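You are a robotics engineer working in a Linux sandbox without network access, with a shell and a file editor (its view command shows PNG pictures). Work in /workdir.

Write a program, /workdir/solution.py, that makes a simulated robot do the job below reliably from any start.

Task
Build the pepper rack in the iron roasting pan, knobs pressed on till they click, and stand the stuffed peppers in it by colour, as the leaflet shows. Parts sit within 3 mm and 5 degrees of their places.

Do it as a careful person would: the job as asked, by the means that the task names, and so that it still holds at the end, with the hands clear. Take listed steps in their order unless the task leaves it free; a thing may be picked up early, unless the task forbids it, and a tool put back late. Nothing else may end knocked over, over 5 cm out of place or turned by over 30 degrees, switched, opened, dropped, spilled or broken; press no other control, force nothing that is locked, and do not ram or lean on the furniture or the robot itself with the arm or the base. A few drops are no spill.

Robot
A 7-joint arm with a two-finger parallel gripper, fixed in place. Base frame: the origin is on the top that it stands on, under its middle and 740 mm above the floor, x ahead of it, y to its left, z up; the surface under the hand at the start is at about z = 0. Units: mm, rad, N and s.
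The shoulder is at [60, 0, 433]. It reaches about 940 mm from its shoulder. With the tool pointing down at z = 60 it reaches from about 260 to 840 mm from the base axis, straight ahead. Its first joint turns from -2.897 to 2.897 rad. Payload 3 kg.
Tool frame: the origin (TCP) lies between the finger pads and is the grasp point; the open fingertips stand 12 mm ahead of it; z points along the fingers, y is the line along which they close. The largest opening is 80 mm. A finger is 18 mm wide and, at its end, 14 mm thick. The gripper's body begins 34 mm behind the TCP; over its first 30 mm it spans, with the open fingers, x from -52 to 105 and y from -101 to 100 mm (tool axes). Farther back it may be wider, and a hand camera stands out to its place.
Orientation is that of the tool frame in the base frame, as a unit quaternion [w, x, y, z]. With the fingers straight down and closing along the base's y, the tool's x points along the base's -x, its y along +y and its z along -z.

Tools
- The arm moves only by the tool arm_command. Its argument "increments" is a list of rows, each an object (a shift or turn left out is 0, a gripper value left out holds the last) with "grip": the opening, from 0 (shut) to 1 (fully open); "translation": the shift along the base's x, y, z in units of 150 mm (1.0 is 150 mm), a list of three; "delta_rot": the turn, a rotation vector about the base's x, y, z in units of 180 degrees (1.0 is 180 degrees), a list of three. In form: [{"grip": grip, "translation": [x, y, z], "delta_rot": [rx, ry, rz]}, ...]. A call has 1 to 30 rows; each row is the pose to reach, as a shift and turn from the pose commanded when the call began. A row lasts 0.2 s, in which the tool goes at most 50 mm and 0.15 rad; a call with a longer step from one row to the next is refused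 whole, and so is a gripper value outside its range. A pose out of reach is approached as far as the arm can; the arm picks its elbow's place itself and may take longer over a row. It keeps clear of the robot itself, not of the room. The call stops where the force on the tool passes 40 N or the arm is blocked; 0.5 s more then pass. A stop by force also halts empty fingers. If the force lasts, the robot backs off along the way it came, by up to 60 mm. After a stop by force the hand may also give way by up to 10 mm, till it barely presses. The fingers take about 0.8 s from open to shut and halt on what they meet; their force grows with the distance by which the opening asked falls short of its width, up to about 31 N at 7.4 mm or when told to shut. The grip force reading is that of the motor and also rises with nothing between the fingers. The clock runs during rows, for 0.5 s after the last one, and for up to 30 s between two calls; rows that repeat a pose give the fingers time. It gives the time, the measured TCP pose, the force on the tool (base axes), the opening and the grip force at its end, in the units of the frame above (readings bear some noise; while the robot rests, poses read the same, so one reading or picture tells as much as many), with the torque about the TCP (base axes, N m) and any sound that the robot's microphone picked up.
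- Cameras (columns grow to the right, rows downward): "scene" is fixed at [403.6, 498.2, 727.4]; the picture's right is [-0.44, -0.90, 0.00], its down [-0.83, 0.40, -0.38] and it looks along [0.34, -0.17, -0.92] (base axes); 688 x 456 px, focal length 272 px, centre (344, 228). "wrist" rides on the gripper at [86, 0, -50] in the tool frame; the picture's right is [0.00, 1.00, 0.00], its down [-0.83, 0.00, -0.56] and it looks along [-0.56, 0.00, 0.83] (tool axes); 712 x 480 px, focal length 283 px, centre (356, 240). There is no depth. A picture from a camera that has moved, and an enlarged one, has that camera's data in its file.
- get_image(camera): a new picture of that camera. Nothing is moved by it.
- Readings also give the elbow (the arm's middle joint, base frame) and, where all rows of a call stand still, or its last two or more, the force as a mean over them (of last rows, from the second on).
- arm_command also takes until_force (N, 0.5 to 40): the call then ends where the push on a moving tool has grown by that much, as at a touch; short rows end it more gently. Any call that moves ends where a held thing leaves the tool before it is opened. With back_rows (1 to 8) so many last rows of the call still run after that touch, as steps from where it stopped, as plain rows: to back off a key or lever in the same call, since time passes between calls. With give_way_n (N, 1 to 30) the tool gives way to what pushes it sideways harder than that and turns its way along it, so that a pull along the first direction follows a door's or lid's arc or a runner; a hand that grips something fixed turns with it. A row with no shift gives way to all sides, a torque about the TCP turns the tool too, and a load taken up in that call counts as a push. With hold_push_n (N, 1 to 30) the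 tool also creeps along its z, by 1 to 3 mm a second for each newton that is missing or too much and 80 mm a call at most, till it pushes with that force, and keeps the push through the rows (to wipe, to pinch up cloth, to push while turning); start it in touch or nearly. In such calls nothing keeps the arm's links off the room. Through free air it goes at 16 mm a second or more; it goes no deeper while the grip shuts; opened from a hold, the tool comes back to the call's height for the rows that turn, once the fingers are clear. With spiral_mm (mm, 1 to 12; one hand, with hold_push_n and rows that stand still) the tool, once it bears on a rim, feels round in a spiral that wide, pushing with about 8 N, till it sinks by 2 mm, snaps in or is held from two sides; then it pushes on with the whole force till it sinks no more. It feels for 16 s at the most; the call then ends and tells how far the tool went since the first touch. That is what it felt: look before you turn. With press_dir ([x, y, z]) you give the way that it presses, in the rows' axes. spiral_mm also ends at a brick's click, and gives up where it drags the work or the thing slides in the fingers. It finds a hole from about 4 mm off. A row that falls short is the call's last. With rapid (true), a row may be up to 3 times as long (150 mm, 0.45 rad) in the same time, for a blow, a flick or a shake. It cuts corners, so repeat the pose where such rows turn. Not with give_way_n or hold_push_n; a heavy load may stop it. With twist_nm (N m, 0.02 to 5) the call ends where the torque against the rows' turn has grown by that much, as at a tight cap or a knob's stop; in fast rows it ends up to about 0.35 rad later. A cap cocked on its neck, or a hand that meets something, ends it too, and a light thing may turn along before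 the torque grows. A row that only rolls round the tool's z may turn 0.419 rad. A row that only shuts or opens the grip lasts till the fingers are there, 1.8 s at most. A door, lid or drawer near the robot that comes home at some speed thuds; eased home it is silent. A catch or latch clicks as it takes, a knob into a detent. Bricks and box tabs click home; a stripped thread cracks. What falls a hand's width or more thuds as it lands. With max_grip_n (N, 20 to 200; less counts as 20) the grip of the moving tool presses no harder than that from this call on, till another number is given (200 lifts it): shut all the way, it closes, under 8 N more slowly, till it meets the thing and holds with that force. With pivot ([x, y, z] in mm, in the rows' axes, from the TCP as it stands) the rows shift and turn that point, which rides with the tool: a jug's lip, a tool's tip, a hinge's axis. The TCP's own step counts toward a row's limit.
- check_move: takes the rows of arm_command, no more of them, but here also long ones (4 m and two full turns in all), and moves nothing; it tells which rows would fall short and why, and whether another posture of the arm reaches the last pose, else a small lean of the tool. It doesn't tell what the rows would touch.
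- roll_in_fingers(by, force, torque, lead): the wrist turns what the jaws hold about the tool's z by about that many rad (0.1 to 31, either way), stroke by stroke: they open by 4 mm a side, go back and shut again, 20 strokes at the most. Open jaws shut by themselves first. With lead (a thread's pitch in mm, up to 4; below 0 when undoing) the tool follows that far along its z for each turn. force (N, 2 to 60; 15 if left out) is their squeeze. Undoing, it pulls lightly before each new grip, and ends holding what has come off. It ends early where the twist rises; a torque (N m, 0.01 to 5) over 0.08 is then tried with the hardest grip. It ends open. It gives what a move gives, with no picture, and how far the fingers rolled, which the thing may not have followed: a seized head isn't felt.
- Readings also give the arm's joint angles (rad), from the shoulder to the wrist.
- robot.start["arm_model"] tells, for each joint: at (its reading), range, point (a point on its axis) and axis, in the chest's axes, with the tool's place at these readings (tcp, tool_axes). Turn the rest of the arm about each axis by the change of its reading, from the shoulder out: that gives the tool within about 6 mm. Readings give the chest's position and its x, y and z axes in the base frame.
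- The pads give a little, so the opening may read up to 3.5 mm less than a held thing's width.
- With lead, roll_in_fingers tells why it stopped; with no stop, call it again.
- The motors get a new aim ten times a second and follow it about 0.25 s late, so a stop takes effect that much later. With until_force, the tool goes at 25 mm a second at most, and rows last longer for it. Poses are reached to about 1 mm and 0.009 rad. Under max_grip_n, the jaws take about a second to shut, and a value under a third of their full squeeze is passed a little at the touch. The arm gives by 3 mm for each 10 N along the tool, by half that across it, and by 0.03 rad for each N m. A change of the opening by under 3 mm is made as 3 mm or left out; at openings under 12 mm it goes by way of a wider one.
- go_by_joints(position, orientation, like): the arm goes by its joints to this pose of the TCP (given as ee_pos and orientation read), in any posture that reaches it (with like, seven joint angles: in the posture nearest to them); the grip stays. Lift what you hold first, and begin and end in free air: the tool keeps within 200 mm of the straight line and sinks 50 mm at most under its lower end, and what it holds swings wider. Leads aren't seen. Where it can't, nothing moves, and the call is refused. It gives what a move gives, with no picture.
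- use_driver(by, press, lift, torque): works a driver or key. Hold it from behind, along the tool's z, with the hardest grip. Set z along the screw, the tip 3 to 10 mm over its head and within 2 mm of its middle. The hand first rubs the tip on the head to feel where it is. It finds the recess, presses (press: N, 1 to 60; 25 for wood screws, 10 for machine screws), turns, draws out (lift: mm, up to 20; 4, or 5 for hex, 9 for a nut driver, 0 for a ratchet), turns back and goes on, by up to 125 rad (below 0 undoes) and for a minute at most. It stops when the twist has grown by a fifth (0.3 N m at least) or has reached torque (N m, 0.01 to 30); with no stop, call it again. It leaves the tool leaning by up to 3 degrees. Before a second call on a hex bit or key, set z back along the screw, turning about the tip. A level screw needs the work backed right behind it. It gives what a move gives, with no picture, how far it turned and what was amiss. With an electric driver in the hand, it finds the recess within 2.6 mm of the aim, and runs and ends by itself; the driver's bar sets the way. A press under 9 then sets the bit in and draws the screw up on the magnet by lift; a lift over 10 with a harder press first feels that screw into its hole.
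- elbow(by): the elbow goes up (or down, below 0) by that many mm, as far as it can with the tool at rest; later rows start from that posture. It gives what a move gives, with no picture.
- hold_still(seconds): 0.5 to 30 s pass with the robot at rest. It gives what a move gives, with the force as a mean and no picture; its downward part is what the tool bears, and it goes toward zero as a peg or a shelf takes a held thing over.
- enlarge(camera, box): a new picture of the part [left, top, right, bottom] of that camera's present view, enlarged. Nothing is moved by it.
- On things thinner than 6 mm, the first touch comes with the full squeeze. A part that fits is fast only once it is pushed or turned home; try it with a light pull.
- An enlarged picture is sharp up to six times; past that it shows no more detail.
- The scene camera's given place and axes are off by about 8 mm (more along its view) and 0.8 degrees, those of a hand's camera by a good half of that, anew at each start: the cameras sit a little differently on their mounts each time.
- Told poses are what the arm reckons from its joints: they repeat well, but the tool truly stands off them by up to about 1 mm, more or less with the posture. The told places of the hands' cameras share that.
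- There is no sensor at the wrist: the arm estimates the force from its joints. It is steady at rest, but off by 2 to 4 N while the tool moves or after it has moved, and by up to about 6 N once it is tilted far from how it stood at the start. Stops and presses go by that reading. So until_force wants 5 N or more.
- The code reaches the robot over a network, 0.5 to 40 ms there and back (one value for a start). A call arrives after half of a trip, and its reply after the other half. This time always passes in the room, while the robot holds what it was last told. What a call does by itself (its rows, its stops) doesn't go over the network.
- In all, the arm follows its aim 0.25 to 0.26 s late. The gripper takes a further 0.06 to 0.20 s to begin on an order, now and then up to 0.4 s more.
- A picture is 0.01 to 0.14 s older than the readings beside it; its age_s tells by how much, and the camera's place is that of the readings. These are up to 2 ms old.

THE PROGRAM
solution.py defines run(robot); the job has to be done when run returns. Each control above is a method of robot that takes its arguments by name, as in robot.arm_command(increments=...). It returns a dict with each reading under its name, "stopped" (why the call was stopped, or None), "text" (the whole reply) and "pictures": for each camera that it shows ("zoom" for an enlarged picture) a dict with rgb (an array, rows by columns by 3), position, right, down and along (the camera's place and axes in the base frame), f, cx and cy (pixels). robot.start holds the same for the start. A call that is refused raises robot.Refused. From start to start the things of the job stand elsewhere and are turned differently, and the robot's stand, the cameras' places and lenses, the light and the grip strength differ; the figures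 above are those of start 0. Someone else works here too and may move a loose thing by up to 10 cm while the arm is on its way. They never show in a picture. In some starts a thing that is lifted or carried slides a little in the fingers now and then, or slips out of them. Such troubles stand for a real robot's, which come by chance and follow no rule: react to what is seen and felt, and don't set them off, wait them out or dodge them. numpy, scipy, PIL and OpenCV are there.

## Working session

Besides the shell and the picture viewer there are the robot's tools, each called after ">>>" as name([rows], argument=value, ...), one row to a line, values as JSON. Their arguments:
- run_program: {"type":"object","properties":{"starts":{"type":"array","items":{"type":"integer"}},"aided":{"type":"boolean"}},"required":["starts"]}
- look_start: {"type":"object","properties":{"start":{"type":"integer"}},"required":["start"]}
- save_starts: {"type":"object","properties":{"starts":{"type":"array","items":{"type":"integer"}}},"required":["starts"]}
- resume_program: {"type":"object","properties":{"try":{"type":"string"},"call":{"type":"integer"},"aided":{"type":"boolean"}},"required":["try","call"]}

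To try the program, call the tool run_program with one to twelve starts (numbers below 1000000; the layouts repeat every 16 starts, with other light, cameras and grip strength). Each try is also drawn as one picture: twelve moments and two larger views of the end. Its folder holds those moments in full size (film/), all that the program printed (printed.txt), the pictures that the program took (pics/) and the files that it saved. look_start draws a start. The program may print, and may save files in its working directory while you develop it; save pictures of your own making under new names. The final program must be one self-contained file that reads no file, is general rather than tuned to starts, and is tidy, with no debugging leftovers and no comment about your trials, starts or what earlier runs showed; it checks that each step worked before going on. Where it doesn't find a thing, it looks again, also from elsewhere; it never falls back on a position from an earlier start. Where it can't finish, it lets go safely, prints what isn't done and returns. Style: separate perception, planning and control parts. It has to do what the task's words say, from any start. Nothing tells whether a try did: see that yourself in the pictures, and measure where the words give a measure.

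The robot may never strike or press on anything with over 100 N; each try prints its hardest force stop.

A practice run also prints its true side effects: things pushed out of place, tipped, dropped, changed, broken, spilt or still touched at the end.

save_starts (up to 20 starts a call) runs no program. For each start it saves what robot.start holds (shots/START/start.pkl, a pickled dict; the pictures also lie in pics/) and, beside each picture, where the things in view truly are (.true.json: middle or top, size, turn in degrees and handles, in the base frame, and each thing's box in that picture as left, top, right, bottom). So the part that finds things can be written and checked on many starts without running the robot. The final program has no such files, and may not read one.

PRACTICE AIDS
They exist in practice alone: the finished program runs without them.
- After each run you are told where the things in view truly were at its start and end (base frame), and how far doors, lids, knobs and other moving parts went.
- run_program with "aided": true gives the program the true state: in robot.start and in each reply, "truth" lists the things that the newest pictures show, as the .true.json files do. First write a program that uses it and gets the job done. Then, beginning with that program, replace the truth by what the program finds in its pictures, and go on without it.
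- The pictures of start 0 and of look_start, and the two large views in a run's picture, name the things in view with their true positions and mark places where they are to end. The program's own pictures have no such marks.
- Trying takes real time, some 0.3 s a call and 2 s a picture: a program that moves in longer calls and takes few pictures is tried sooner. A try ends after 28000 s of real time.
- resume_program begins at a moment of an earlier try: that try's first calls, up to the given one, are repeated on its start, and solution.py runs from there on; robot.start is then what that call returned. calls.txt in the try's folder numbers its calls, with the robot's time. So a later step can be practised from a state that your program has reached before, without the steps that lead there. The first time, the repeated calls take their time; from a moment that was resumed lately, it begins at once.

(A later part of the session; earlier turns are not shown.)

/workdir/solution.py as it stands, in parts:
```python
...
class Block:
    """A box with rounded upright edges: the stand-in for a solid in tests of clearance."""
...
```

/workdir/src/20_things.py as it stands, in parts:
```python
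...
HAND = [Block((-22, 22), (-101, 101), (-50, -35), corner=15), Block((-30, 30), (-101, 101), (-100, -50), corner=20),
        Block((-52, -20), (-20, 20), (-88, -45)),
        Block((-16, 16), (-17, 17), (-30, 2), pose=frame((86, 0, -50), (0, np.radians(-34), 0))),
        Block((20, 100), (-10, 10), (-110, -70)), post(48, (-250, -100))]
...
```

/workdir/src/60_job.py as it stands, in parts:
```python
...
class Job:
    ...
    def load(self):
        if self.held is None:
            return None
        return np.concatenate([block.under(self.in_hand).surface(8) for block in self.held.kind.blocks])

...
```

```bash
cd /workdir && cat src/30_perception.py src/40_planning.py
```

```text
# ===================================================================================== perception

# How far a fitted pose may go from its first guess: shifts along and turns about three axes.
SLIDING = (20, 20, 0, 0, 0, 0.2)
SHIFTING = (20, 20, 0, 0, 0, 0)
MOUNT_ERROR = (5, 5, 5, 0.015, 0.015, 0.015)
FIXED = (0, 0, 0, 0, 0, 0)


def camera_pose(picture):
    """The told pose of a picture's camera: x right, y down, z along its view."""
    axes = np.array([picture["right"], picture["down"], picture["along"]], float).T
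    return frame(picture["position"], Rotation.from_matrix(axes).as_rotvec())


class Camera:
    def __init__(self, mount):
        self.mount = mount


class View:
    """A picture, with the pose of its camera's carrier and a mask of the parts that can be used."""

    def __init__(self, picture, camera, carrier):
        self.rgb = np.asarray(picture["rgb"], np.uint8)
        self.focal, self.centre = picture["f"], np.array([picture["cx"], picture["cy"]]) - 0.5
        self.camera, self.carrier = camera, carrier
        self.mask = np.zeros(self.rgb.shape[:2], np.uint8)
        self.mask[3:-3, 3:-3] = 1

    @property
    def pose(self):
        return self.carrier @ self.camera.mount

    @property
    def eye(self):
        return self.pose[:3, 3]

    def project(self, points, mount_error=np.eye(4)):
        local = transform(inverse(self.pose @ mount_error), points)
        return self.centre + self.focal * local[..., :2] / np.maximum(local[..., 2:], 5)

    def scale_at(self, point):
        """Pixels per mm."""
        return self.focal / max(transform(inverse(self.pose), point)[2], 20)

    def without(self, pieces, above=-np.inf):
        """This view, less what these convex pieces hide of things at or below a height."""
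        view = copy.copy(self)
        view.mask = self.mask.copy()
        for piece in pieces:
            if piece[:, 2].max() > above + 2 and (transform(inverse(self.pose), piece)[:, 2] > 5).any():
                pixels = np.clip(self.project(np.maximum(piece, (-np.inf, -np.inf, above))), -2e4, 2e4)
                polygon = cv2.convexHull(pixels.astype(np.int32))
                cv2.fillConvexPoly(view.mask, polygon, 0)
                cv2.polylines(view.mask, [polygon], True, 0, 7)
        return view

    def lookup(self, image, pixels):
        height, width = self.mask.shape
        return image[np.clip(pixels[..., 1] + 0.5, 0, height - 1).astype(int),
                     np.clip(pixels[..., 0] + 0.5, 0, width - 1).astype(int)]

    def shows(self, points):
        return self.lookup(self.mask, self.project(points)) > 0

    def tone(self, cue):
        """The cue's value in each pixel, or NaN where the view can't be used."""
        tone = np.log(cv2.GaussianBlur(self.rgb.astype(np.float32), (0, 0), 0.7) + 10) @ np.float32(cue)
        return np.where(self.mask > 0, tone, np.float32(np.nan))


@dataclass
class Fit:
    """A fitted pose, the share of the edge points in view that bear it out, and how many those are."""
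    pose: np.ndarray
    support: float
    count: int
    mount_error: np.ndarray = None


def match_edge(edge, pose, view, screens, reach):
    """Look across a modelled edge, up to `reach` mm, for the step in the picture that it belongs to.
    Gives the model's points in view, the pixels found for them (NaN: none) and the edge's normals."""
    points, tangents = edge.trace(pose, view)
    placed = transform(pose, points)
    shown = view.without(screens, placed[:, 2].mean()).shows(placed) if len(points) else []
    if not np.any(shown):
        return np.zeros((0, 3)), np.zeros((0, 2)), np.zeros((0, 2))
    points, tangents, placed = points[shown], tangents[shown], placed[shown]
    pixels = view.project(placed)
    direction = view.project(transform(pose, points + 0.05 * tangents)) - pixels
    direction /= norm(direction, axis=1, keepdims=True) + 1e-12
    normals = direction[:, ::-1] * (-1, 1)

    span = max(2.0, reach * view.scale_at(placed.mean(0)))
    steps = np.arange(-span - 3, span + 3.01, 0.5)
    profiles = 0
    for aside in (-1, 0, 1):
        spots = np.float32(pixels[:, None] + steps[:, None] * normals[:, None] + aside * direction[:, None])
        profiles += (cv2.remap(view.rgb, spots, None, cv2.INTER_CUBIC, borderMode=cv2.BORDER_REPLICATE) / 255) ** 2.2 / 3
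    slopes = ndimage.gaussian_filter1d(profiles, 1.8, axis=1, order=1)
    slopes /= ndimage.gaussian_filter1d(profiles, 8, axis=1) + 0.004
    response = norm(slopes, axis=2) / 1.7 if edge.cue is None else -slopes @ edge.cue
    peaks = (response >= np.roll(response, 1, 1)) & (response > np.roll(response, -1, 1)) & (np.abs(steps) <= span)
    merit = np.where(peaks & (response > 0.012), response * np.exp(-0.5 * (steps / span) ** 2), 0)
    best = np.clip(merit.argmax(1), 1, len(steps) - 2)
    offsets = np.where(merit.max(1) > 0, steps[best], np.nan)

    # The dividing by brightness pulls a peak to its dark side; the plain slope tells where the step is.
    rows = np.arange(len(points))[:, None]
    plain = ndimage.gaussian_filter1d(profiles, 1.8, axis=1, order=1)
    plain = np.einsum("psc,pc->ps", plain, slopes[rows[:, 0], best])
    near = np.clip(best[:, None] + np.arange(-3, 4), 1, len(steps) - 2)
    top = near[rows[:, 0], plain[rows, near].argmax(1)]
    before, at, after = plain[rows, top[:, None] + (-1, 0, 1)].T
    offsets += steps[top] - steps[best] + np.clip(0.25 * (before - after) / np.minimum(before - 2 * at + after, -1e-12), -0.5, 0.5)
    return points, pixels + offsets[:, None] * normals, normals


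def fit(edges, guess, views, screens=(), freedom=SLIDING, slack=4.0, pivot=None, mount_freedom=FIXED):
    """Move a pose till its edges lie on those in the views. It shifts along and turns about the axes
    of `pivot` (upright through its origin by default), and may be `slack` mm off at first."""
    pivot = level(*guess[:3, 3]) if pivot is None else pivot
    spread = np.r_[freedom, mount_freedom].astype(float)
    free = spread > 0

    def poses(values):
        change = np.zeros(12)
        change[free] = values * spread[free]
        return pivot @ frame(change[:3], change[3:6]) @ inverse(pivot) @ guess, frame(change[6:9], change[9:])

    def misses(values, matches):
        pose, mount_error = poses(values)
        return [((view.project(transform(pose, points), mount_error) - found) * normals).sum(1)
                for view, (points, found, normals) in matches]

    def residuals(values, matches):
        return np.r_[np.nan_to_num(np.concatenate(misses(values, matches))), 0.5 * values]

    values = np.zeros(free.sum())
    rounds = [slack] + [reach for reach in (8, 4, 2, 1) if reach < slack] + [1]
    for reach in rounds:
        pose, mount_error = poses(values)
        adjusted = [copy.copy(view) for view in views]
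        for view in adjusted:
            view.camera = Camera(view.camera.mount @ mount_error)
        matches = [(view, match_edge(edge, pose, seen, screens, reach))
                   for view, seen in zip(views, adjusted) for edge in edges]
        scale = np.mean([view.scale_at(pose[:3, 3]) for view in views])
        values = least_squares(residuals, values, args=(matches,), loss="cauchy",
                               f_scale=max(0.5, reach * scale / 4), max_nfev=12).x
    pose, mount_error = poses(values)
    close = np.concatenate([np.abs(miss) < max(1.0, 0.5 * view.scale_at(pose[:3, 3]))
                            for miss, (view, _) in zip(misses(values, matches), matches)])
    return Fit(pose, close.mean() if len(close) else 0.0, int(close.sum()), mount_error)


def contrast(probes, tones, pose, shifts, stride=1):
    """How well the probes tell a thing from its surroundings (up to 1), for each level shift of a pose."""
    spots = transform(pose, probes.spots[:, ::stride].reshape(-1, 3))
    total, count = 0.0, 0.25 * len(spots) / 2
    for view, tone in tones:
        to_camera = inverse(view.pose)
        local = np.float32(transform(to_camera, spots)) + np.float32(shifts @ to_camera[:3, :2].T)[:, None]
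        pixels = np.float32(view.centre) + view.focal * local[..., :2] / np.maximum(local[..., 2:], 5)
        on, beside = np.split(view.lookup(tone, pixels), 2, axis=1)
        votes = np.tanh((on - beside) / probes.scale)
        total, count = total + np.nansum(votes, axis=1), count + np.isfinite(votes).sum(1)
    return total / count


def search(probes, views, screens, stance, centres, yaws, count=1, apart=20.0):
    """The best few (score, pose) among a stance turned to each yaw and shifted to each centre."""
    height = transform(stance, probes.spots[0])[:, 2].mean()
    tones = [(view, view.without(screens, height).tone(probes.cue)) for view in views]
    centres = centres[np.any([view.shows(np.c_[centres, np.full(len(centres), height)]) for view in views], axis=0)]
    if not len(centres):
        return []
    candidates = []
    for yaw in yaws:
        turned = level(yaw=yaw) @ stance
        rough = contrast(probes, tones, turned, centres, stride=max(1, probes.spots.shape[1] // 7))
        likely = centres[np.argsort(-rough)[:max(100, len(centres) // 40)]]
        candidates.append(np.c_[contrast(probes, tones, turned, likely), likely, np.full(len(likely), yaw)])
    candidates, best = np.concatenate(candidates), []
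    while len(candidates) and len(best) < count:
        score, x, y, yaw = candidates[candidates[:, 0].argmax()]
        best.append((score, level(x, y, 0, yaw) @ stance))
        candidates = candidates[norm(candidates[:, 1:3] - (x, y), axis=1) > apart]
    return best


def colour_at(views, points):
    """The median logarithms of red, green and blue at these points."""
    samples = np.concatenate([view.lookup(view.rgb, view.project(points))[view.shows(points)] for view in views])
    return np.median(np.log(samples + 10.0), axis=0) if len(samples) else np.zeros(3)


def pepper_colour(logs):
    red, green, blue = logs
    if max(red, green) - blue < 0.3:
        return None
    if red - green > 0.6:
        return "red"
    return "green" if green > red else "yellow" if green - blue > 0.5 else None


def find(kind, views, screens, centre, radius, count=1, yaws=None):
    """Up to `count` upright things of a kind within a circle, the clearest first."""
    gap = kind.probes.gap
    if yaws is None:
        size = norm(kind.probes.spots[0, :, :2], axis=1).max()
        yaws = [0.0] if kind.round else np.arange(0, 2 * np.pi if kind is LEAFLET else np.pi, 1.2 * gap / size)
    found = []
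    for score, pose in search(kind.probes, views, screens, level(z=kind.rest_height), grid(centre, radius, 0.8 * gap),
                              yaws, count=2 * count + 2):
        if score < 0.3:
            break
        result = fit(kind.edges, pose, views, screens, SHIFTING if kind.round else SLIDING, slack=1.2 * gap)
        thing = Thing(kind, result.pose)
        if kind is PEPPER:
            thing.colour = pepper_colour(colour_at(views, transform(thing.pose, circle(12, 68))))
        found.append((score, result, thing))
    return found


# ======================================================================================= planning

SHOULDER = np.array([60.0, 0.0])
CEILING = 330.0
ROW_SHIFT, ROW_TURN = 44.0, 0.135


def polar(pose):
    """A tool pose, or a stack of them, as azimuth, radius, height, heading from the azimuth, lean and roll.
    The heading is counted within the last joint's range."""
    offset = pose[..., :2, 3] - SHOULDER
    azimuth = np.arctan2(offset[..., 1], offset[..., 0])
    heading, lean, roll = tool_angles(pose)
    return np.stack([azimuth, norm(offset, axis=-1), pose[..., 2, 3], wrap(heading - azimuth, np.pi / 4), lean, roll], -1)


def from_polar(values):
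    azimuth, radius, height, heading, lean, roll = np.asarray(values, float).T
    position = np.stack([SHOULDER[0] + radius * np.cos(azimuth), SHOULDER[1] + radius * np.sin(azimuth), height], -1)
    return tool_pose(position, azimuth + heading, lean, roll)


def sweep(corners, density=1):
    """Tool poses, a row apart, along arcs about the shoulder through these polar corners."""
    poses = []
    for start, end in zip(corners, corners[1:]):
        fine = from_polar(np.linspace(start, end, 41))
        rows = np.r_[0, np.cumsum(np.maximum(norm(np.diff(fine[:, :3, 3], axis=0), axis=1) / ROW_SHIFT,
                                             norm(turn_between(fine[:-1], fine[1:]), axis=1) / ROW_TURN))]
        if rows[-1] > 1e-3:
            stations = np.linspace(0, rows[-1], int(np.ceil(rows[-1] * density)) + 1)[1:]
            shares = np.interp(np.r_[stations, rows[-1]], rows, np.linspace(0, 1, 41))
            poses += list(from_polar(start + shares[:, None] * (end - start)))
    return np.array(poses) if poses else from_polar(corners[-1:])


class Kinematics:
    """The arm's chain of joints, from the model that comes with the start."""

    def __init__(self, start):
        model, chest = start["arm_model"], np.asarray(start["chest position"])
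        self.zero = np.array(model["at"])
        self.low, self.high = np.array(model["range"]).T + [[0.02], [-0.02]]
        self.low[3] = 0.52
        self.points = np.array(model["point"]) + chest
        self.axes = np.array(model["axis"]) / norm(model["axis"], axis=1, keepdims=True)
        self.tool = frame(model["tcp"] + chest, Rotation.from_matrix(np.transpose(model["tool_axes"])).as_rotvec())

    def forward(self, angles):
        """The tool's poses, and points on the joints' axes with these axes, for a stack of postures."""
        carried = np.tile(np.eye(4), (len(angles), 1, 1))
        points, axes = [], []
        for point, axis, turns in zip(self.points, self.axes, (angles - self.zero).T):
            points.append(carried[:, :3, :3] @ point + carried[:, :3, 3])
            axes.append(carried[:, :3, :3] @ axis)
            joint = np.tile(np.eye(4), (len(angles), 1, 1))
            joint[:, :3, :3] = Rotation.from_rotvec(turns[:, None] * axis).as_matrix()
            joint[:, :3, 3] = point - joint[:, :3, :3] @ point
            carried = carried @ joint
        return carried @ self.tool, np.stack(points, 1), np.stack(axes, 1)

    def solve(self, poses):
        """Postures with the elbow up for a stack of tool poses, and which of the poses they reach."""
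        azimuth, _, _, heading, _, _ = polar(poses).T
        angles = np.tile([0, 0.4, 0, 2.2, 0, 0.5, 0], (len(poses), 1)).astype(float)
        angles[:, 0], angles[:, 6] = azimuth, -heading
        mobility = np.array([1, 1, 0.15, 1, 0.6, 1, 1])
        for _ in range(30):
            angles = np.clip(angles, self.low, self.high)
            tool, points, axes = self.forward(angles)
            error = np.c_[(poses - tool)[:, :3, 3] / 300, turn_between(tool, poses)]
            jacobian = np.concatenate([np.cross(axes, tool[:, None, :3, 3] - points) / 300, axes], 2) * mobility[:, None]
            jacobian[(angles <= self.low) | (angles >= self.high)] *= 0.3
            gram = np.swapaxes(jacobian, 1, 2) @ jacobian + 3e-4 * np.eye(6)
            step = (jacobian @ np.linalg.solve(gram, error[..., None]))[..., 0] * mobility
            angles = angles + step / np.maximum(1, np.abs(step).max(1, keepdims=True) / 0.4)
        return np.clip(angles, self.low, self.high), (norm(error, axis=1) < 0.004) & (np.abs(angles[:, 2]) < 0.9)


def clearance(points, blocks, enough=20.0):
    """For each set in a stack of point sets, its least distance from the blocks, up to `enough`."""
    least = np.full(points.shape[:2], enough)
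    for block in blocks:
        extent = np.abs(block.pose[:3, :3]) @ block.half + enough
        near = np.nonzero(points[..., 2] < block.pose[2, 3] + extent[2])
        candidates = points[near]
        inside = (np.abs(candidates[:, :2] - block.pose[:2, 3]) < extent[:2]).all(1)
        near = near[0][inside], near[1][inside]
        least[near] = np.minimum(least[near], block.distance(candidates[inside]))
    return least.min(1)


class Planner:
    """Chooses grasps, viewpoints and routes that are in reach and clear of everything known."""

    def __init__(self, start, world):
        self.kinematics, self.world = Kinematics(start), world
        self.hand = np.concatenate([block.surface(15) for block in HAND])

    def room(self, poses, opening, obstacles, target=(), load=None):
        """The spare room of the hand and its load at each pose. Only the fingers may meet the target."""
        fingers = np.concatenate([Block(*span).surface(7) for span in finger_spans(opening)])
        room = np.minimum(clearance(transform(poses, fingers), obstacles, 21) - 1,
                          clearance(transform(poses, self.hand), obstacles, 26) - 6)
        if len(target):
            room = np.where(clearance(transform(poses, self.hand), target) > 2, room, -1)
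        if load is not None:
            room = np.minimum(room, clearance(transform(poses, load), obstacles))
        return room

    def strain(self, poses, obstacles):
        """A cost for the arm's posture at each pose; infinite out of reach, or with the forearm against something."""
        angles, reached = self.kinematics.solve(poses)
        _, points, _ = self.kinematics.forward(angles)
        forearm = points[:, 4, None] + np.linspace(0, 0.6, 5)[:, None] * (points[:, 3] - points[:, 4])[:, None]
        reached &= clearance(forearm, [block for block in obstacles if block not in STAND[1:]], 70) > 66
        spare = np.minimum(angles - self.kinematics.low, self.kinematics.high - angles).min(1)
        return np.where(reached, 1.5 * np.maximum(0, 1 - spare / 0.2) + 0.5 * np.abs(angles[:, 2]), np.inf)

    def cost(self, poses, opening, obstacles, target=(), hover=0.0, load=None, least_room=0.0):
        """How awkward each pose is, with the way down to it from `hover` above."""
        room = self.room(poses, opening, obstacles, target, load)
        cost = np.where(room > least_room, 2.5 * np.maximum(0, 1 - room / 9) ** 2, np.inf)
        cost += 0.35 * np.abs(polar(poses)[:, 3])
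        for height in {0.0, hover}:
            fine = np.isfinite(cost)
            if fine.any():
                cost[fine] += self.strain(raised(poses[fine], height), obstacles)
        return cost

    def options(self, part, pose, tools, opening):
        """Tool poses for a part that stands at `pose`, by way of holding it and by turn, with their costs."""
        kind = part.kind
        poses = pose @ kind.turns[None] @ np.asarray(tools)[:, None]
        target = [block.under(pose) for block in kind.blocks]
        cost = self.cost(poses.reshape(-1, 4, 4), opening, self.world.obstacles(part), target, kind.hover)
        return poses, cost.reshape(poses.shape[:2])

    def best_turns(self, part, pose, openings):
        """For each grasp of a part at `pose`, with the fingers so far open, the best tool pose and its cost."""
        grasps = part.kind.grasps
        best, costs = np.zeros((len(grasps), 4, 4)), np.zeros(len(grasps))
        for opening in set(openings):
            group = np.flatnonzero(np.equal(openings, opening))
            poses, cost = self.options(part, pose, [grasps[index].tool for index in group], opening)
            best[group], costs[group] = poses[np.arange(len(group)), cost.argmin(1)], cost.min(1)
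        return best, costs

    def transfers(self, part, goal):
        """The ways to take a part to a goal, best first, as (cost, grasp, pick pose, place pose)."""
        grasps = part.kind.grasps
        picks, pick_costs = self.best_turns(part, part.pose, [grasp.opening for grasp in grasps])
        places, place_costs = self.best_turns(part, goal, [grasp.release for grasp in grasps])
        costs = pick_costs + place_costs + [grasp.cost for grasp in grasps]
        return [(costs[index], grasps[index], picks[index], places[index])
                for index in np.argsort(costs) if np.isfinite(costs[index])]

    def viewpoints(self, target, distance, mount, opening, load=None, leans=(5, -10, -25, -40)):
        """Tool poses from which the hand camera looks at a point, with their costs."""
        headings, leans = np.meshgrid(np.radians(np.arange(0, 360, 15)), np.radians(leans))
        poses = tool_pose((0, 0, 0), headings.ravel(), leans.ravel())
        poses[:, :3, 3] = target - transform(poses, transform(mount, [(0, -0.12 * distance, distance)]))[:, 0]
        cost = self.cost(poses, opening, self.world.obstacles(), load=load, least_room=15)
        return poses, np.where(poses[:, 2, 3] <= CEILING, cost, np.inf)

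    def route(self, start, goal, opening, load=None):
        """Rows from one pose to another: straight on if that is clear, else over things and by an easy radius."""
        obstacles = self.world.obstacles()
        needed = min(15.0, self.room(np.array([start, goal]), opening, obstacles, load=load).min()) - 1.5
        first, last = polar(start), polar(goal)
        ways = [[first, last]]
        for rise in (0, 40, 90, 160, 260):
            for radii in ((0, 2000), (300, 560), (340, 400)):
                upper = np.array([first, first, last, last])
                upper[:, 2] = min(max(first[2], last[2]) + rise, CEILING)
                upper[1:3, 1] = np.clip(upper[1:3, 1], *radii)
                ways += [[first, *upper, last], [first, *upper[1:3], last]]
        for corners in ways:
            poses = sweep(corners, density=2)
            if self.room(poses, opening, obstacles, load=load).min() >= needed \
                    and np.isfinite(self.strain(poses, obstacles)[1:]).all():
                return sweep(corners)
        raise Setback("no clear way for the hand")
```

```bash
cd /workdir && cat src/50_control.py src/60_job.py; cat dev/lib.py dev/t2.py
```

```text
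# ======================================================================================== control

def straight(start, end, step):
    """Rows along a straight line."""
    shift, turn = end[:3, 3] - start[:3, 3], turn_between(start, end)
    count = max(1, int(np.ceil(max(norm(shift) / step, norm(turn) / ROW_TURN * ROW_SHIFT / step))))
    poses = np.array([frame(turn=turn * row / count) @ start for row in range(1, count + 1)])
    poses[:, :3, 3] = start[:3, 3] + np.arange(1, count + 1)[:, None] / count * shift
    return poses


class Arm:
    """Moves the tool by absolute poses and keeps the latest readings."""

    def __init__(self, robot):
        self.robot, self.reading = robot, robot.start
        self.aim = self.pose
        self.sounds = []

    @property
    def pose(self):
        w, x, y, z = self.reading["orientation"]
        return frame(self.reading["ee_pos"], Rotation.from_quat([x, y, z, w]).as_rotvec())

    @property
    def opening(self):
        return self.reading["gripper_width"]

    def rows(self, poses):
        shifts, turns = (poses[:, :3, 3] - self.aim[:3, 3]) / 150, turn_between(self.aim, poses) / np.pi
        return [{"translation": shift.tolist(), "delta_rot": turn.tolist()} for shift, turn in zip(shifts, turns)]

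    def note(self, reply):
        """Take in a reply; gives the reason why the move ended early, if it did."""
        self.reading = reply
        if reply.get("heard"):
            self.sounds.append(str(reply["heard"]))
        return reply["stopped"] or next((key for key in reply if key.startswith("out of reach")), None)

    def command(self, poses, opening=None, **options):
        """Run rows, in as many calls as they need; gives the reason why they ended early, if they did."""
        for first in range(0, len(poses), 30):
            rows = self.rows(poses[first:first + 30])
            if opening is not None:
                rows[0]["grip"] = float(np.clip(opening / 80, 0, 1))
            ended = self.note(self.robot.arm_command(increments=rows, **options))
            if ended:
                self.aim = self.pose
                return ended
            self.aim = poses[first:first + 30][-1]
        if norm(self.aim[:3, 3] - self.pose[:3, 3]) > 2.5:
            self.aim = self.pose
        return None

    def follow(self, poses, opening=None):
        ended = self.command(poses, opening)
        if ended:
            raise Setback(f"a move ended early: {ended[:90]}")

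    def slide(self, goal, step=25.0):
        poses = straight(self.aim, goal, step)
        self.follow(np.concatenate([poses, poses[-1:]]))

    def touch(self, goal, force, step=4.0):
        """Go slowly towards a pose till the push has grown by `force`; tells whether it did."""
        start = self.aim
        ended = self.command(straight(start, goal, step), until_force=force)
        if ended and "force" not in ended:
            raise Setback(f"a slow move ended early: {ended[:90]}")
        if ended:
            way = (goal - start)[:3, 3]
            self.aim = goal.copy()
            self.aim[:3, 3] = start[:3, 3] + way * ((self.pose - start)[:3, 3] @ way) / (way @ way)
        return bool(ended)

    def align(self, goal):
        """Take out the small error with which poses are reached."""
        for _ in range(2):
            shift, turn = (goal - self.pose)[:3, 3], turn_between(self.pose, goal)
            if norm(shift[:2]) < 0.3 and norm(turn) < 0.004:
                return
            aim = frame(turn=turn) @ self.aim
            aim[:3, 3] = self.aim[:3, 3] + shift
            self.slide(aim, 10)

    def grip(self, opening, squeeze=200.0):
        self.command(self.aim[None], opening, max_grip_n=squeeze)

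    def can_follow(self, poses):
        some = np.unique(np.linspace(0, len(poses) - 1, 30).round().astype(int))
        return "fall short" not in self.robot.check_move(increments=self.rows(poses[some]))["text"]

    def take_posture(self, angles):
        """Swing the elbow back to a posture that holds the tool where it is."""
        x, y, z, w = Rotation.from_matrix(self.aim[:3, :3]).as_quat()
        try:
            reply = self.robot.go_by_joints(position=self.aim[:3, 3].tolist(), orientation=[w, x, y, z],
                                            like=angles.tolist())
        except self.robot.Refused:
            return
        if self.note(reply):
            self.aim = self.pose


class Eyes:
    """Takes pictures with the hand camera."""

    def __init__(self, robot, arm):
        self.robot, self.arm = robot, arm
        picture = robot.start["pictures"]["wrist"]
        tool = frame(robot.start["ee_pos"],
                     Rotation.from_matrix(np.transpose(robot.start["arm_model"]["tool_axes"])).as_rotvec())
        self.told_mount = inverse(tool) @ camera_pose(picture)
        self.camera = Camera(self.told_mount)
        self.whole = View(picture, self.camera, tool)

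    def look(self, points=None, screens=()):
        """A view, enlarged on these points where that helps, less the fingers and the screens."""
        size = np.array(self.whole.mask.shape[::-1])
        zoom = 1.0
        if points is not None:
            self.whole.carrier = self.arm.pose
            pixels = np.clip(self.whole.project(points), 0, size)
            low, high = pixels.min(0) - 25, pixels.max(0) + 25
            zoom = min(3.0, (size / (high - low)).min())
        if zoom < 1.2:
            picture = self.robot.get_image(camera="wrist")["pictures"]["wrist"]
        else:
            half = size / zoom / 2
            middle = np.clip((low + high) / 2, half, size - half)
            picture = self.robot.enlarge(camera="wrist", box=np.r_[middle - half, middle + half].tolist())["pictures"]["zoom"]
        # The camera's axes are told more finely than the tool's.
        tool = camera_pose(picture) @ inverse(self.told_mount)
        tool[:3, 3] = self.arm.pose[:3, 3]
        fingers = [transform(tool, box_corners(*span)) for span in finger_spans(self.arm.opening)]
        return View(picture, self.camera, tool).without(fingers + list(screens))


# ======================================================================================== the job

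class Job:
    def __init__(self, robot):
        self.world = World()
        self.arm = Arm(robot)
        self.eyes = Eyes(robot, self.arm)
        self.planner = Planner(robot.start, self.world)
        self.held, self.in_hand, self.grasp = None, None, None

    # ---- moving and looking

    def load(self):
        if self.held is None:
            return None
        return np.concatenate([block.under(self.in_hand).surface(8) for block in self.held.kind.blocks])

    def travel(self, goal, opening=None):
        arm = self.arm
        if abs(arm.reading["joint angles"][2]) > 0.7 and self.held is None:
            angles, reached = self.planner.kinematics.solve(arm.aim[None])
            if reached[0] and abs(angles[0, 2]) < 0.4:
                arm.take_posture(angles[0])
        arm.follow(self.planner.route(arm.aim, goal, max(arm.opening, opening or 0), self.load()), opening)

    def look(self, points=None):
        carried = [] if self.held is None else [transform(self.arm.pose @ self.in_hand, p) for p in self.held.kind.pieces]
        return self.eyes.look(points, carried)

    def view_of(self, target, distance, points=None, heading=None, lean=-20.0):
        poses, cost = self.planner.viewpoints(target, distance, self.eyes.camera.mount, self.arm.opening, self.load())
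        headings, leans, _ = tool_angles(poses)
        cost += np.abs(leans - np.radians(lean)) * 3
        if heading is not None:
            cost += 2 * np.abs(wrap(headings - heading))
        if not np.isfinite(cost.min()):
            raise Setback("no viewpoint")
        self.travel(poses[cost.argmin()])
        return self.look(points)

    # ---- taking stock

    def scan(self):
        arm, views = self.arm, []
        start = polar(arm.aim)
        side = 1 if start[0] > 0 else -1
        stops = [(np.radians(azimuth * side), 330, 320, 0, np.radians(lean), 0)
                 for azimuth, lean in ((65, 5), (20, 5), (-25, 5), (-70, 5), (-70, -25), (-25, -25), (20, -25), (65, -25))]
        corners = [start, np.r_[start[:2], 320, start[3:]], np.r_[start[0], 330, 320, start[3:]]]
        for stop in stops:
            arm.follow(sweep(corners + [np.array(stop)]))
            views.append(self.look())
            corners = [np.array(stop)]
        return views

    def best(self, kind, views, centre, radius, count=1):
        found = find(kind, views, self.world.screens(), centre, radius, count)
        print(kind.name, [(round(float(s), 2), round(float(f.support), 2), t.colour, t.pose[:2, 3].round().tolist()) for s, f, t in found])
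        things = []
        for s, f, t in sorted(found, key=lambda f: -f[0] * f[1].support):
            if all(norm(t.middle - o.middle) > 20 for o in things) and (kind is not PEPPER or t.colour):
                things.append(t)
        return things[:count]

    def survey(self):
        world = self.world
        views = self.scan()
        world.leaflet = self.best(LEAFLET, views, (400, 0), 650)[0]
        world.pan = self.best(PAN, views, (300, 0), 600)[0]
        plate = self.best(PLATE, views, (300, 0), 700)[0]
        world.loose.append(plate)
        azimuth = polar(tool_pose(plate.middle, 0))[0]
        close = [self.view_of(plate.middle + (dx, dy, 0), distance, None, azimuth + np.radians(heading), lean)
                 for heading, lean, distance, dx, dy in ((-70, -25, 240, 0, 0), (-20, 5, 230, 30, 0), (20, -40, 200, 0, 30),
                                                         (70, -10, 240, -30, 0), (120, -25, 190, 0, -30))]
        result = fit(PLATE.edges, plate.pose, close, world.screens(), slack=9, mount_freedom=MOUNT_ERROR)
        self.eyes.camera.mount = self.eyes.camera.mount @ result.mount_error
        plate.pose = result.pose
        print("calibration", result.support, result.count, result.mount_error[:3, 3], turn_between(np.eye(4), result.mount_error))
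        views += close
        world.loose += self.best(LEG, close, plate.middle, 300, 2)
        world.loose += self.best(KNOB, close, plate.middle, 300, 2)
        peppers = self.best(PEPPER, views, world.pan.middle, 520, 11)
        middle = np.median([pepper.middle for pepper in peppers], axis=0)
        world.loose += peppers
        near = [self.view_of(middle, 280)]
        for pepper in peppers:
            world.loose.remove(pepper)
        world.loose += self.best(PEPPER, near, middle, 200, 11)
        for part in world.loose:
            world.note_holder(part)

    def relocate(self, thing, views):
        """Fit a thing anew where it is believed to be."""
        world = self.world
        edges = world.rack_edges if thing is world.pan else thing.kind.edges
        screens = world.screens(thing) + (thing.pieces() if thing.kind in (LEG, PLATE) else [])
        result = fit(edges, thing.pose, views, screens, SHIFTING if thing.kind.round else SLIDING)
        print(" see", thing.name, round(result.support, 2), result.count, (result.pose - thing.pose)[:2, 3].round(1),
              round(np.degrees(yaw_of(result.pose) - yaw_of(thing.pose)), 2))
        if result.support < 0.5:
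            raise Setback(f"the {thing.name} is not where it was")
        if thing is world.pan:
            world.move_pan(result.pose)
        else:
            thing.pose = result.pose

    def measure_in_hand(self):
        kind = self.held.kind
        view = self.eyes.look(transform(self.arm.pose @ self.in_hand, np.concatenate(kind.pieces)))
        tool = view.carrier
        result = fit(kind.edges_in_hand, tool @ self.in_hand, [view], (), (3, 0.5, 3, 0.03, 0.1, 0.02), 3.0, tool)
        change = inverse(tool) @ result.pose @ inverse(self.in_hand)
        print(" in hand", round(result.support, 2), result.count, change[:3, 3].round(1),
              np.degrees(turn_between(np.eye(4), change)).round(1))
        return inverse(tool) @ result.pose

    # ---- picking and placing

    def take(self, part, grasp, pick):
        arm, kind = self.arm, part.kind
        hold = inverse(part.pose) @ pick
        self.travel(raised(pick, kind.hover), grasp.opening)
        self.relocate(part, [self.look(np.concatenate(part.pieces()))])
        pick = part.pose @ hold
        arm.slide(raised(pick, 28))
        arm.align(raised(pick, 28))
        if arm.touch(level(z=-28) @ arm.aim, 8.0):
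            raise Setback("the fingers met something")
        arm.grip(0, kind.squeeze)
        if abs(arm.opening - grasp.width) > 3:
            raise Setback("the fingers did not close on the part")
        self.held, self.grasp, self.in_hand = part, grasp, inverse(arm.pose) @ part.pose
        self.world.loose.remove(part)
        self.measure_in_hand()
        arm.slide(raised(arm.aim, 24), 8)
        arm.slide(raised(arm.aim, kind.hover - 24))
        self.measure_in_hand()

    def seat(self, seat):
        arm, world, part = self.arm, self.world, self.held
        kind = part.kind
        poses, cost = self.planner.options(part, world.pan.pose @ seat, [inverse(self.in_hand)], self.grasp.release)
        if not np.isfinite(cost.min()):
            raise Setback("no way to hold the part in its seat")
        place = poses[0, cost.argmin()]
        turned = inverse(world.pan.pose) @ place @ self.in_hand
        self.travel(raised(place, kind.hover))
        self.relocate(world.pan, [self.look(world.pan.pieces()[0])])
        self.measure_in_hand()
        place = world.pan.pose @ turned @ inverse(self.in_hand)
        height = 52 if kind is PEPPER else 28
        arm.slide(raised(place, height))
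        arm.align(raised(place, height))
        arm.sounds.clear()
        if not arm.touch(level(z=-height - 8) @ arm.aim, kind.push, 3):
            raise Setback("the part met nothing")
        if kind is KNOB:
            arm.touch(level(z=-8) @ arm.aim, 22, 1)
        gap = (arm.pose - place)[:3, 3]
        print(" seated", gap.round(1), arm.sounds, arm.reading["wrist_force"])
        if abs(gap[2]) > 3:
            raise Setback("the part did not go home")
        arm.grip(self.grasp.release)
        part.seat, part.pose, self.held = seat, world.pan.pose @ seat, None
        world.built.append(part)
        arm.slide(raised(arm.aim, 20), 10)
        arm.slide(raised(arm.aim, kind.hover - 20))
        view = self.look(world.pan.pieces()[0])
        self.relocate(world.pan, [view])
        screens = world.screens(part) + (part.pieces() if part.kind in (LEG, PLATE) else [])
        result = fit(kind.edges, part.pose, [view], screens, SHIFTING if kind.round else SLIDING)
        print(" check", round(result.support, 2), result.count, (result.pose - part.pose)[:2, 3].round(1))

    def run(self):
        world = self.world
        self.survey()
        for kind, colour, seats in STEPS:
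            seats = list(seats)
            while seats:
                parts = world.supply(kind, colour)
                plans = [(self.planner.transfers(part, world.pan.pose @ seats[0]), part) for part in parts]
                plans, part = min([plan for plan in plans if plan[0]], key=lambda plan: plan[0][0][0])
                cost, grasp, pick, place = plans[0]
                print(part.name, round(cost, 1), np.degrees(polar(pick)[3:5]).round(), np.degrees(polar(place)[3:5]).round(),
                      grasp.tool[:3, 3], self.arm.reading["time_s"])
                self.take(part, grasp, pick)
                self.seat(seats.pop(0))


def run(robot):
    job = Job(robot)
    try:
        job.run()
    except Setback as setback:
        print("SETBACK", setback)
        job.eyes.look()
        robot.get_image(camera="scene")
import glob,pickle,json,os,time,sys
import numpy as np
for _f in sorted(glob.glob('/workdir/src/*.py')): exec(compile(open(_f).read(),_f,'exec'))
np.set_printoptions(suppress=True,linewidth=200,precision=2)
def draw(view,items,size=None):
    im=view.rgb[:,:,::-1].copy(); im[view.mask==0]=(im[view.mask==0]*0.6+[60,0,60]).astype(np.uint8)
    for edges,pose in items:
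        for e in edges:
            P,_=e.trace(pose,view)
            for u in view.project(transform(pose,P)):
                if abs(u).max()<3000: cv2.circle(im,tuple((u*16).astype(int).tolist()),12,(255,255,0),-1,cv2.LINE_AA,4)
    return im if size is None else cv2.resize(im,size,interpolation=cv2.INTER_AREA)
def sheet(ims,cols,out='/workdir/m0.png'):
    ims=[cv2.resize(i,ims[0].shape[1::-1]) for i in ims]
    while len(ims)%cols: ims.append(0*ims[0])
    cv2.imwrite(out,np.vstack([np.hstack(ims[i:i+cols]) for i in range(0,len(ims),cols)]))
def label(im,t): cv2.putText(im,str(t),(3,16),0,0.55,(255,0,255),2); return im
def xyt(T): return np.r_[T[:3,3],np.degrees(yaw_of(T))].round(1)
exec(open('dev/lib.py').read())
LF=pickle.load(open('dev/leaflets.pkl','rb'))
LF[6]=LF[13]=LF[0]; LF[12]=LF[1]; LF[11]=level(486,257,0,np.radians(-90))
def truth(i):
    out={}
    for c in('scene','wrist'):
        for x in json.load(open(f'shots/{i}/pics/000_{c}.true.json'))['things']: out[(x['name'],tuple(x['centre']))]=x
    return list(out.values())
KN={'iron roasting pan':PAN,'rack leg':LEG,'holed plate':PLATE,'wooden knob':KNOB,'stuffed pepper':PEPPER}
def world_of(i):
    w=World(); w.leaflet=Thing(LEAFLET,LF[i]); cols='red green red red green green green yellow yellow yellow yellow'.split()
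    cols=['red','green','red','red','green','green','green','green','yellow','yellow','yellow']; cols[1]='green'; cols[7]='red'
    for x in truth(i):
        k=KN[x['name']]; t=Thing(k,level(*x['centre'][:2],k.rest_height,np.radians(x['yaw'])))
        if k is PEPPER: t.colour=cols.pop(0)
        if k is PAN: w.pan=t
        else: w.loose.append(t); w.note_holder(t)
    return w
if __name__=='__main__':
  s=pickle.load(open('shots/0/start.pkl','rb')); K=Kinematics(s)
  for R,z,h,l in((860,68,180,-30),(860,68,180,-25),(843,68,180,-20),(843,68,180,-15),(828,68,180,-15),(828,68,180,-10),(789,68,0,0),(770,25,0,0),(190,120,0,0),(190,120,0,-10),(235,150,0,0),(157,90,0,-30)):
    a,ok=K.solve(from_polar([[0.3,R,z,np.radians(h),np.radians(l),0]])); print(R,z,h,l,ok,a[0])
  for i in map(int,sys.argv[1:]):
    s=pickle.load(open(f'shots/{i}/start.pkl','rb')); w=world_of(i); pl=Planner(s,w); t0=time.time(); out=[]
    for kind,colour,seats in STEPS:
        for seat in seats:
            parts=w.supply(kind,colour)
            if not parts: continue
            plans=[(pl.transfers(p,w.pan.pose@seat),p) for p in parts]; good=[p for p in plans if p[0]]
            if not good: out.append(f'{kind.name} NONE'); part=parts[0]; w.loose.remove(part)
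            else:
                pls,part=min(good,key=lambda p:p[0][0][0]); c,g,pick,place=pls[0]; w.loose.remove(part)
                load=np.concatenate([b.under(inverse(pick)@part.pose).surface(8) for b in kind.blocks])
                try: n=len(pl.route(raised(pick,kind.hover),raised(place,kind.hover),g.width,load))
                except Setback: n='NOROUTE'
                a=np.degrees(polar(pick)); b=np.degrees(polar(place))
                out.append(f'{kind.name[:2]} c{c:.1f} l{a[4]:.0f} h{a[3]:.0f}/{b[3]:.0f} r{n}'+(f' {g.tool[:3,3].astype(int)}' if g.cost>abs(a[4])/25+.1 else '') if c>3.5 or n=='NOROUTE' or n>25 else '.')
            part.seat=seat; part.pose=w.pan.pose@seat; w.built.append(part)
    print(i,round(time.time()-t0),' | '.join(out))
```

View /workdir/start0/pics/000_scene.png

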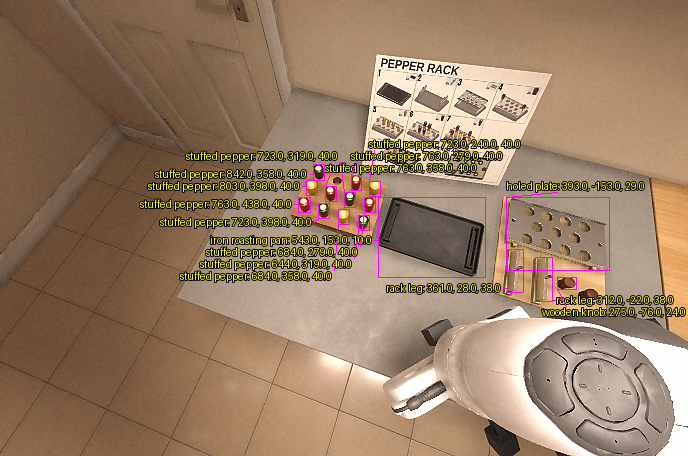

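View /workdir/start0/pics/000_wrist.png

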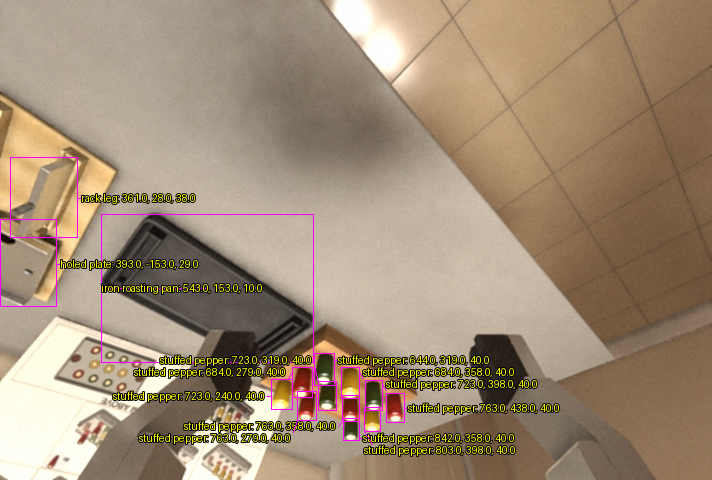

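```bash
cd /workdir && cat dev/exp5.py; cat dev/exp_lib.py | head -60; for i in 0 1 2 3 4 5 6 7 8 9 10 11 12 13 14 15; do python - <<EOF
import json
o={}
for c in('scene','wrist'):
    for x in json.load(open('shots/$i/pics/000_%s.true.json'%c))['things']: o[(x['name'],tuple(x['centre']))]=x
import numpy as np
P=np.array([x['centre'][:2] for x in o.values() if 'pepper' in x['name']])
print($i,' '.join('%s(%d,%d,%d)'%(x['name'].split()[-1],*x['centre'][:2],x['yaw']) for x in o.values() if 'pepper' not in x['name']),'pep',P.mean(0).round())
EOF
done
```

```text
def run(robot):
    import re
    a=Arm(robot); d=np.radians
    def P(x,y,z,h,l,r=0): return tool_pose((x,y,z),d(h),d(l),d(r))
    def go(g): a.follow(sweep([polar(a.aim),polar(g)]))
    def chk(tag,*poses):
        rows=sweep([polar(a.aim)]+[polar(p) for p in poses]); some=np.unique(np.linspace(0,len(rows)-1,30).round().astype(int))
        t=robot.check_move(increments=a.rows(rows[some]))['text']
        print(tag,len(some),t[:330].replace('\n',' '))
    # support function of the hand
    for l,r,z0 in((-55,0,45),(-65,0,60),(-75,0,70),(30,0,55),(40,0,70),(55,0,95),(0,25,45),(0,40,70)):
        h=45 if l<=0 else 225-15
        go(P(400,330,160,h,l,r)); a.slide(P(400,330,z0+10,h,l,r))
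        hit=a.touch(P(400,330,5,h,l,r),5,2)
        print('support',l,r,hit,a.reading['ee_pos'],np.degrees(tool_angles(a.pose)).round(1),a.reading['wrist_force'],a.reading['moment'])
        a.slide(P(400,330,160,h,l,r))
    go(from_polar((0,330,320,0,0,0))); a.take_posture(np.array([0,-.1,0,2.4,0,.7,0])); print(a.reading['joint angles'])
    chk('A1',P(330,-60,45,0,-30),P(170,-60,45,0,-30))
    chk('A2',P(330,170,45,0,-30),P(170,170,45,0,-30))
    chk('A3',P(330,170,45,0,0),P(170,170,45,0,0))
    chk('B1',P(330,190,60,180,0),P(150,190,60,180,0))
    chk('B2',P(330,190,60,180,15),P(150,190,60,180,15))
    chk('C1',P(350,190,45,90,0),P(170,190,45,90,0))
    chk('C2',P(350,190,62,90,0),P(170,190,62,90,0))
    chk('D1',P(350,190,170,90,0),P(230,190,120,90,0),P(230,190,30,90,0))
    chk('D2',P(100,-350,45,0,0),P(100,-150,45,0,0))
    for l in(0,-12,-20):
        for h in(-40,0,40):
            az=d(-40); chk(f'E{l},{h}',from_polar((az,330,156,d(h),d(l),0)),from_polar((az,175,156,d(h),d(l),0)),from_polar((az,175,90,d(h),d(l),0)))
import numpy as np, time, pickle
from scipy.spatial.transform import Rotation as Rot
def q2R(q): return Rot.from_quat([q[1],q[2],q[3],q[0]]).as_matrix()
def Rz(a): return Rot.from_rotvec([0,0,a]).as_matrix()
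R0=np.diag([-1.,1,-1])
def toolR(yaw,lean=0.):
    return Rz(yaw)@Rot.from_rotvec([0,-lean,0]).as_matrix()@R0
class Arm:
    def __init__(s,robot):
        s.r=robot; s.last=robot.start
        s.p=np.array(robot.start['ee_pos']); s.R=q2R(robot.start['orientation']); s.log=[]
    def rows(s,p,R,step=45,grip=None,settle=0):
        d=np.array(p,float)-s.p; w=Rot.from_matrix(R@s.R.T).as_rotvec()
        n=max(1,int(np.ceil(max(np.linalg.norm(d)/step,np.linalg.norm(w)/0.14))))
        rows=[dict(translation=list(d*k/n/150),delta_rot=list(w*k/n/np.pi)) for k in range(1,n+1)]
        rows+=[dict(rows[-1]) for _ in range(settle)]
        if grip is not None:
            for r in rows: r['grip']=grip/80
        return rows
    def go(s,p,R=None,step=45,grip=None,settle=0,tag='',**kw):
        R=s.R if R is None else R
        t=time.time()
        r=s.r.arm_command(increments=s.rows(p,R,step,grip,settle),**kw)
        s.last=r
        short=[v for k,v in r.items() if k.startswith('out of reach')]
        if short: print('SHORT',short)
        if r['stopped'] or short: s.p=np.array(r['ee_pos']); s.R=q2R(r['orientation'])
        else: s.p=np.array(p,float); s.R=R
        print(tag,'want',np.round(p,1),'got',r['ee_pos'],'rot err',np.round(Rot.from_matrix(q2R(r['orientation'])@R.T).as_rotvec(),4),'F',r['wrist_force'],'w',r['gripper_width'],r['finger_force'],'t',r['time_s'],'stop',r['stopped'],'wall',round(time.time()-t,1))
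        return r
    def keep(s,tag,r):
        s.log.append((tag,{k:(dict((c,dict(p)) for c,p in v.items()) if k=='pictures' else v) for k,v in r.items()}))
    def save(s): pickle.dump(s.log,open('log.pkl','wb'))
    def shot(s,tag,box=None,cam='wrist'):
        r=s.r.get_image(camera=cam) if box is None else s.r.enlarge(camera=cam,box=[float(b) for b in box])
        p=dict(list(r['pictures'].values())[0]); p['tag']=tag; p['ee_pos']=s.last['ee_pos']; p['orientation']=s.last['orientation']; p['width']=s.last['gripper_width']; p['truth']=r.get('truth'); p['joints']=s.last['joint angles']
        s.log.append(p); return p
    def zoom(s,tag,c,k,cam='wrist'):
        R=q2R(s.last['orientation']); o=np.array(s.last['ee_pos'])+R@[86,0,-50]
        v=np.array(c)-o; z=v@(R@[-0.563,0,0.8265]); u=356+282.8*(v@R[:,1])/z; w=240+282.8*(v@(R@[-0.8265,0,-0.563]))/z
        u=np.clip(u,356/k,712-356/k); w=np.clip(w,240/k,480-240/k)
        return s.shot(tag,[u-356/k,w-240/k,u+356/k,w+240/k])
    def hold(s,t=0.5):
        s.last=s.r.hold_still(seconds=t); return s.last
0 pan(543,153,-136) leg(361,28,-135) leg(312,-22,-135) plate(393,-153,-135) knob(275,-76,-110) pep [738. 340.]
1 pan(278,-95,-137) leg(114,-220,-135) leg(64,-269,-135) plate(146,-400,-135) knob(28,-337,25) pep [490.  93.]
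2 pan(396,0,-141) leg(217,-113,-138) leg(165,-160,-138) plate(239,-295,-138) knob(105,-225,-76) pep [596. 199.]
3 pan(373,-78,135) leg(136,-172,-135) leg(86,-222,-135) plate(167,-353,-135) knob(37,-271,45) pep [526. 128.]
4 pan(531,133,-140) leg(361,28,-135) leg(312,-22,-135) plate(393,-153,-135) knob(304,-76,85) pep [738. 340.]
5 pan(283,72,-89) leg(236,-125,-90) leg(236,-195,-90) plate(386,-230,-90) knob(236,-265,90) pep [281. 362.]
6 pan(528,138,-128) leg(361,28,-135) leg(312,-22,-135) plate(393,-153,-135) knob(266,-115,17) pep [738. 340.]
7 pan(325,-58,-136) leg(149,-185,-135) leg(100,-234,-135) plate(181,-365,-135) knob(50,-284,45) pep [526. 128.]
8 pan(555,148,-136) leg(357,29,-137) leg(306,-19,-137) plate(383,-152,-137) knob(255,-67,43) pep [738. 341.]
9 pan(543,134,-141) leg(350,44,-135) leg(301,-6,-135) plate(381,-137,-135) knob(263,-76,-24) pep [738. 340.]
10 pan(492,-109,-46) leg(611,-273,-46) leg(659,-323,-46) plate(791,-243,-46) knob(705,-407,-170) pep [296. 101.]
11 pan(304,201,-166) leg(236,-25,-90) leg(236,-95,-90) plate(386,-130,-90) knob(236,-165,90) pep [281. 462.]
12 pan(336,-136,-132) leg(114,-220,-135) leg(64,-269,-135) plate(146,-400,-135) knob(44,-323,47) pep [490.  93.]
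13 pan(534,135,-131) leg(361,28,-135) leg(312,-22,-135) plate(393,-153,-135) knob(291,-68,-179) pep [738. 340.]
14 pan(281,-91,-130) leg(114,-220,-135) leg(64,-269,-135) plate(146,-400,-135) knob(15,-319,45) pep [490.  93.]
15 pan(264,178,-89) leg(215,-27,-89) leg(216,-97,-89) plate(366,-129,-89) knob(245,-170,1) pep [281. 462.]
```

```bash
cd /workdir && cat > dev/spy.py <<'EOF'


# ---- practice only: logs every call and hides the truth from the program
import pickle as _pk, traceback as _tb, time as _tm
_real_run = run
LOG = []
class _Spy:
    def __init__(s, robot):
        s._r = robot; s.Refused = robot.Refused
        s.start = {k: v for k, v in robot.start.items() if k != "truth"}
        s._keep("start", {}, robot.start)
    def _keep(s, name, kw, r):
        r = dict(r)
        if r.get("pictures"):
            r["pictures"] = {c: {k: v for k, v in dict(p).items() if k != "rgb"} for c, p in r["pictures"].items()}
        LOG.append((name, kw, r))
    def __getattr__(s, name):
        def call(**kw):
            try: r = getattr(s._r, name)(**kw)
            except s.Refused as e:
                LOG.append((name, kw, {"refused": str(e)})); raise
            s._keep(name, kw, r)
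            return {k: v for k, v in r.items() if k != "truth"}
        return call
def run(robot):
    import sys, io, contextlib
    class Tee(io.TextIOBase):
        def write(s, t):
            if t.strip() and (not LINES or LINES[-1].endswith("\n")): LINES.append(f"[{len(LOG)-1}] ")
            LINES.append(t); return len(t)
    LINES = []
    t0 = _tm.process_time()
    try:
        with contextlib.redirect_stdout(Tee()):
            _real_run(_Spy(robot))
    except Exception:
        LINES.append(_tb.format_exc())
    finally:
        _pk.dump(LOG, open("log.pkl", "wb"))
        text = "".join(LINES); open("out.txt", "w").write(text)
        print("cpu", round(_tm.process_time() - t0), "calls", len(LOG), text[-260:])
EOF
python - <<'EOF'
import re
p='/workdir/src/20_things.py'; s=open(p).read()
s=s.replace("Block((-52, -20), (-20, 20), (-88, -45))","Block((-52, -20), (-20, 20), (-88, -43.5))").replace("Block((-16, 16), (-17, 17), (-30, 2), pose","Block((-16, 16), (-17, 17), (-32, -3), pose")
open(p,'w').write(s)
EOF
cat > mk.sh <<'EOF'
#!/bin/bash
cd /workdir; cat src/*.py "$@" > solution.py; python -m py_compile solution.py && wc -l solution.py
EOF
chmod +x mk.sh; ./mk.sh dev/spy.py
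```

```text
1225 solution.py
```

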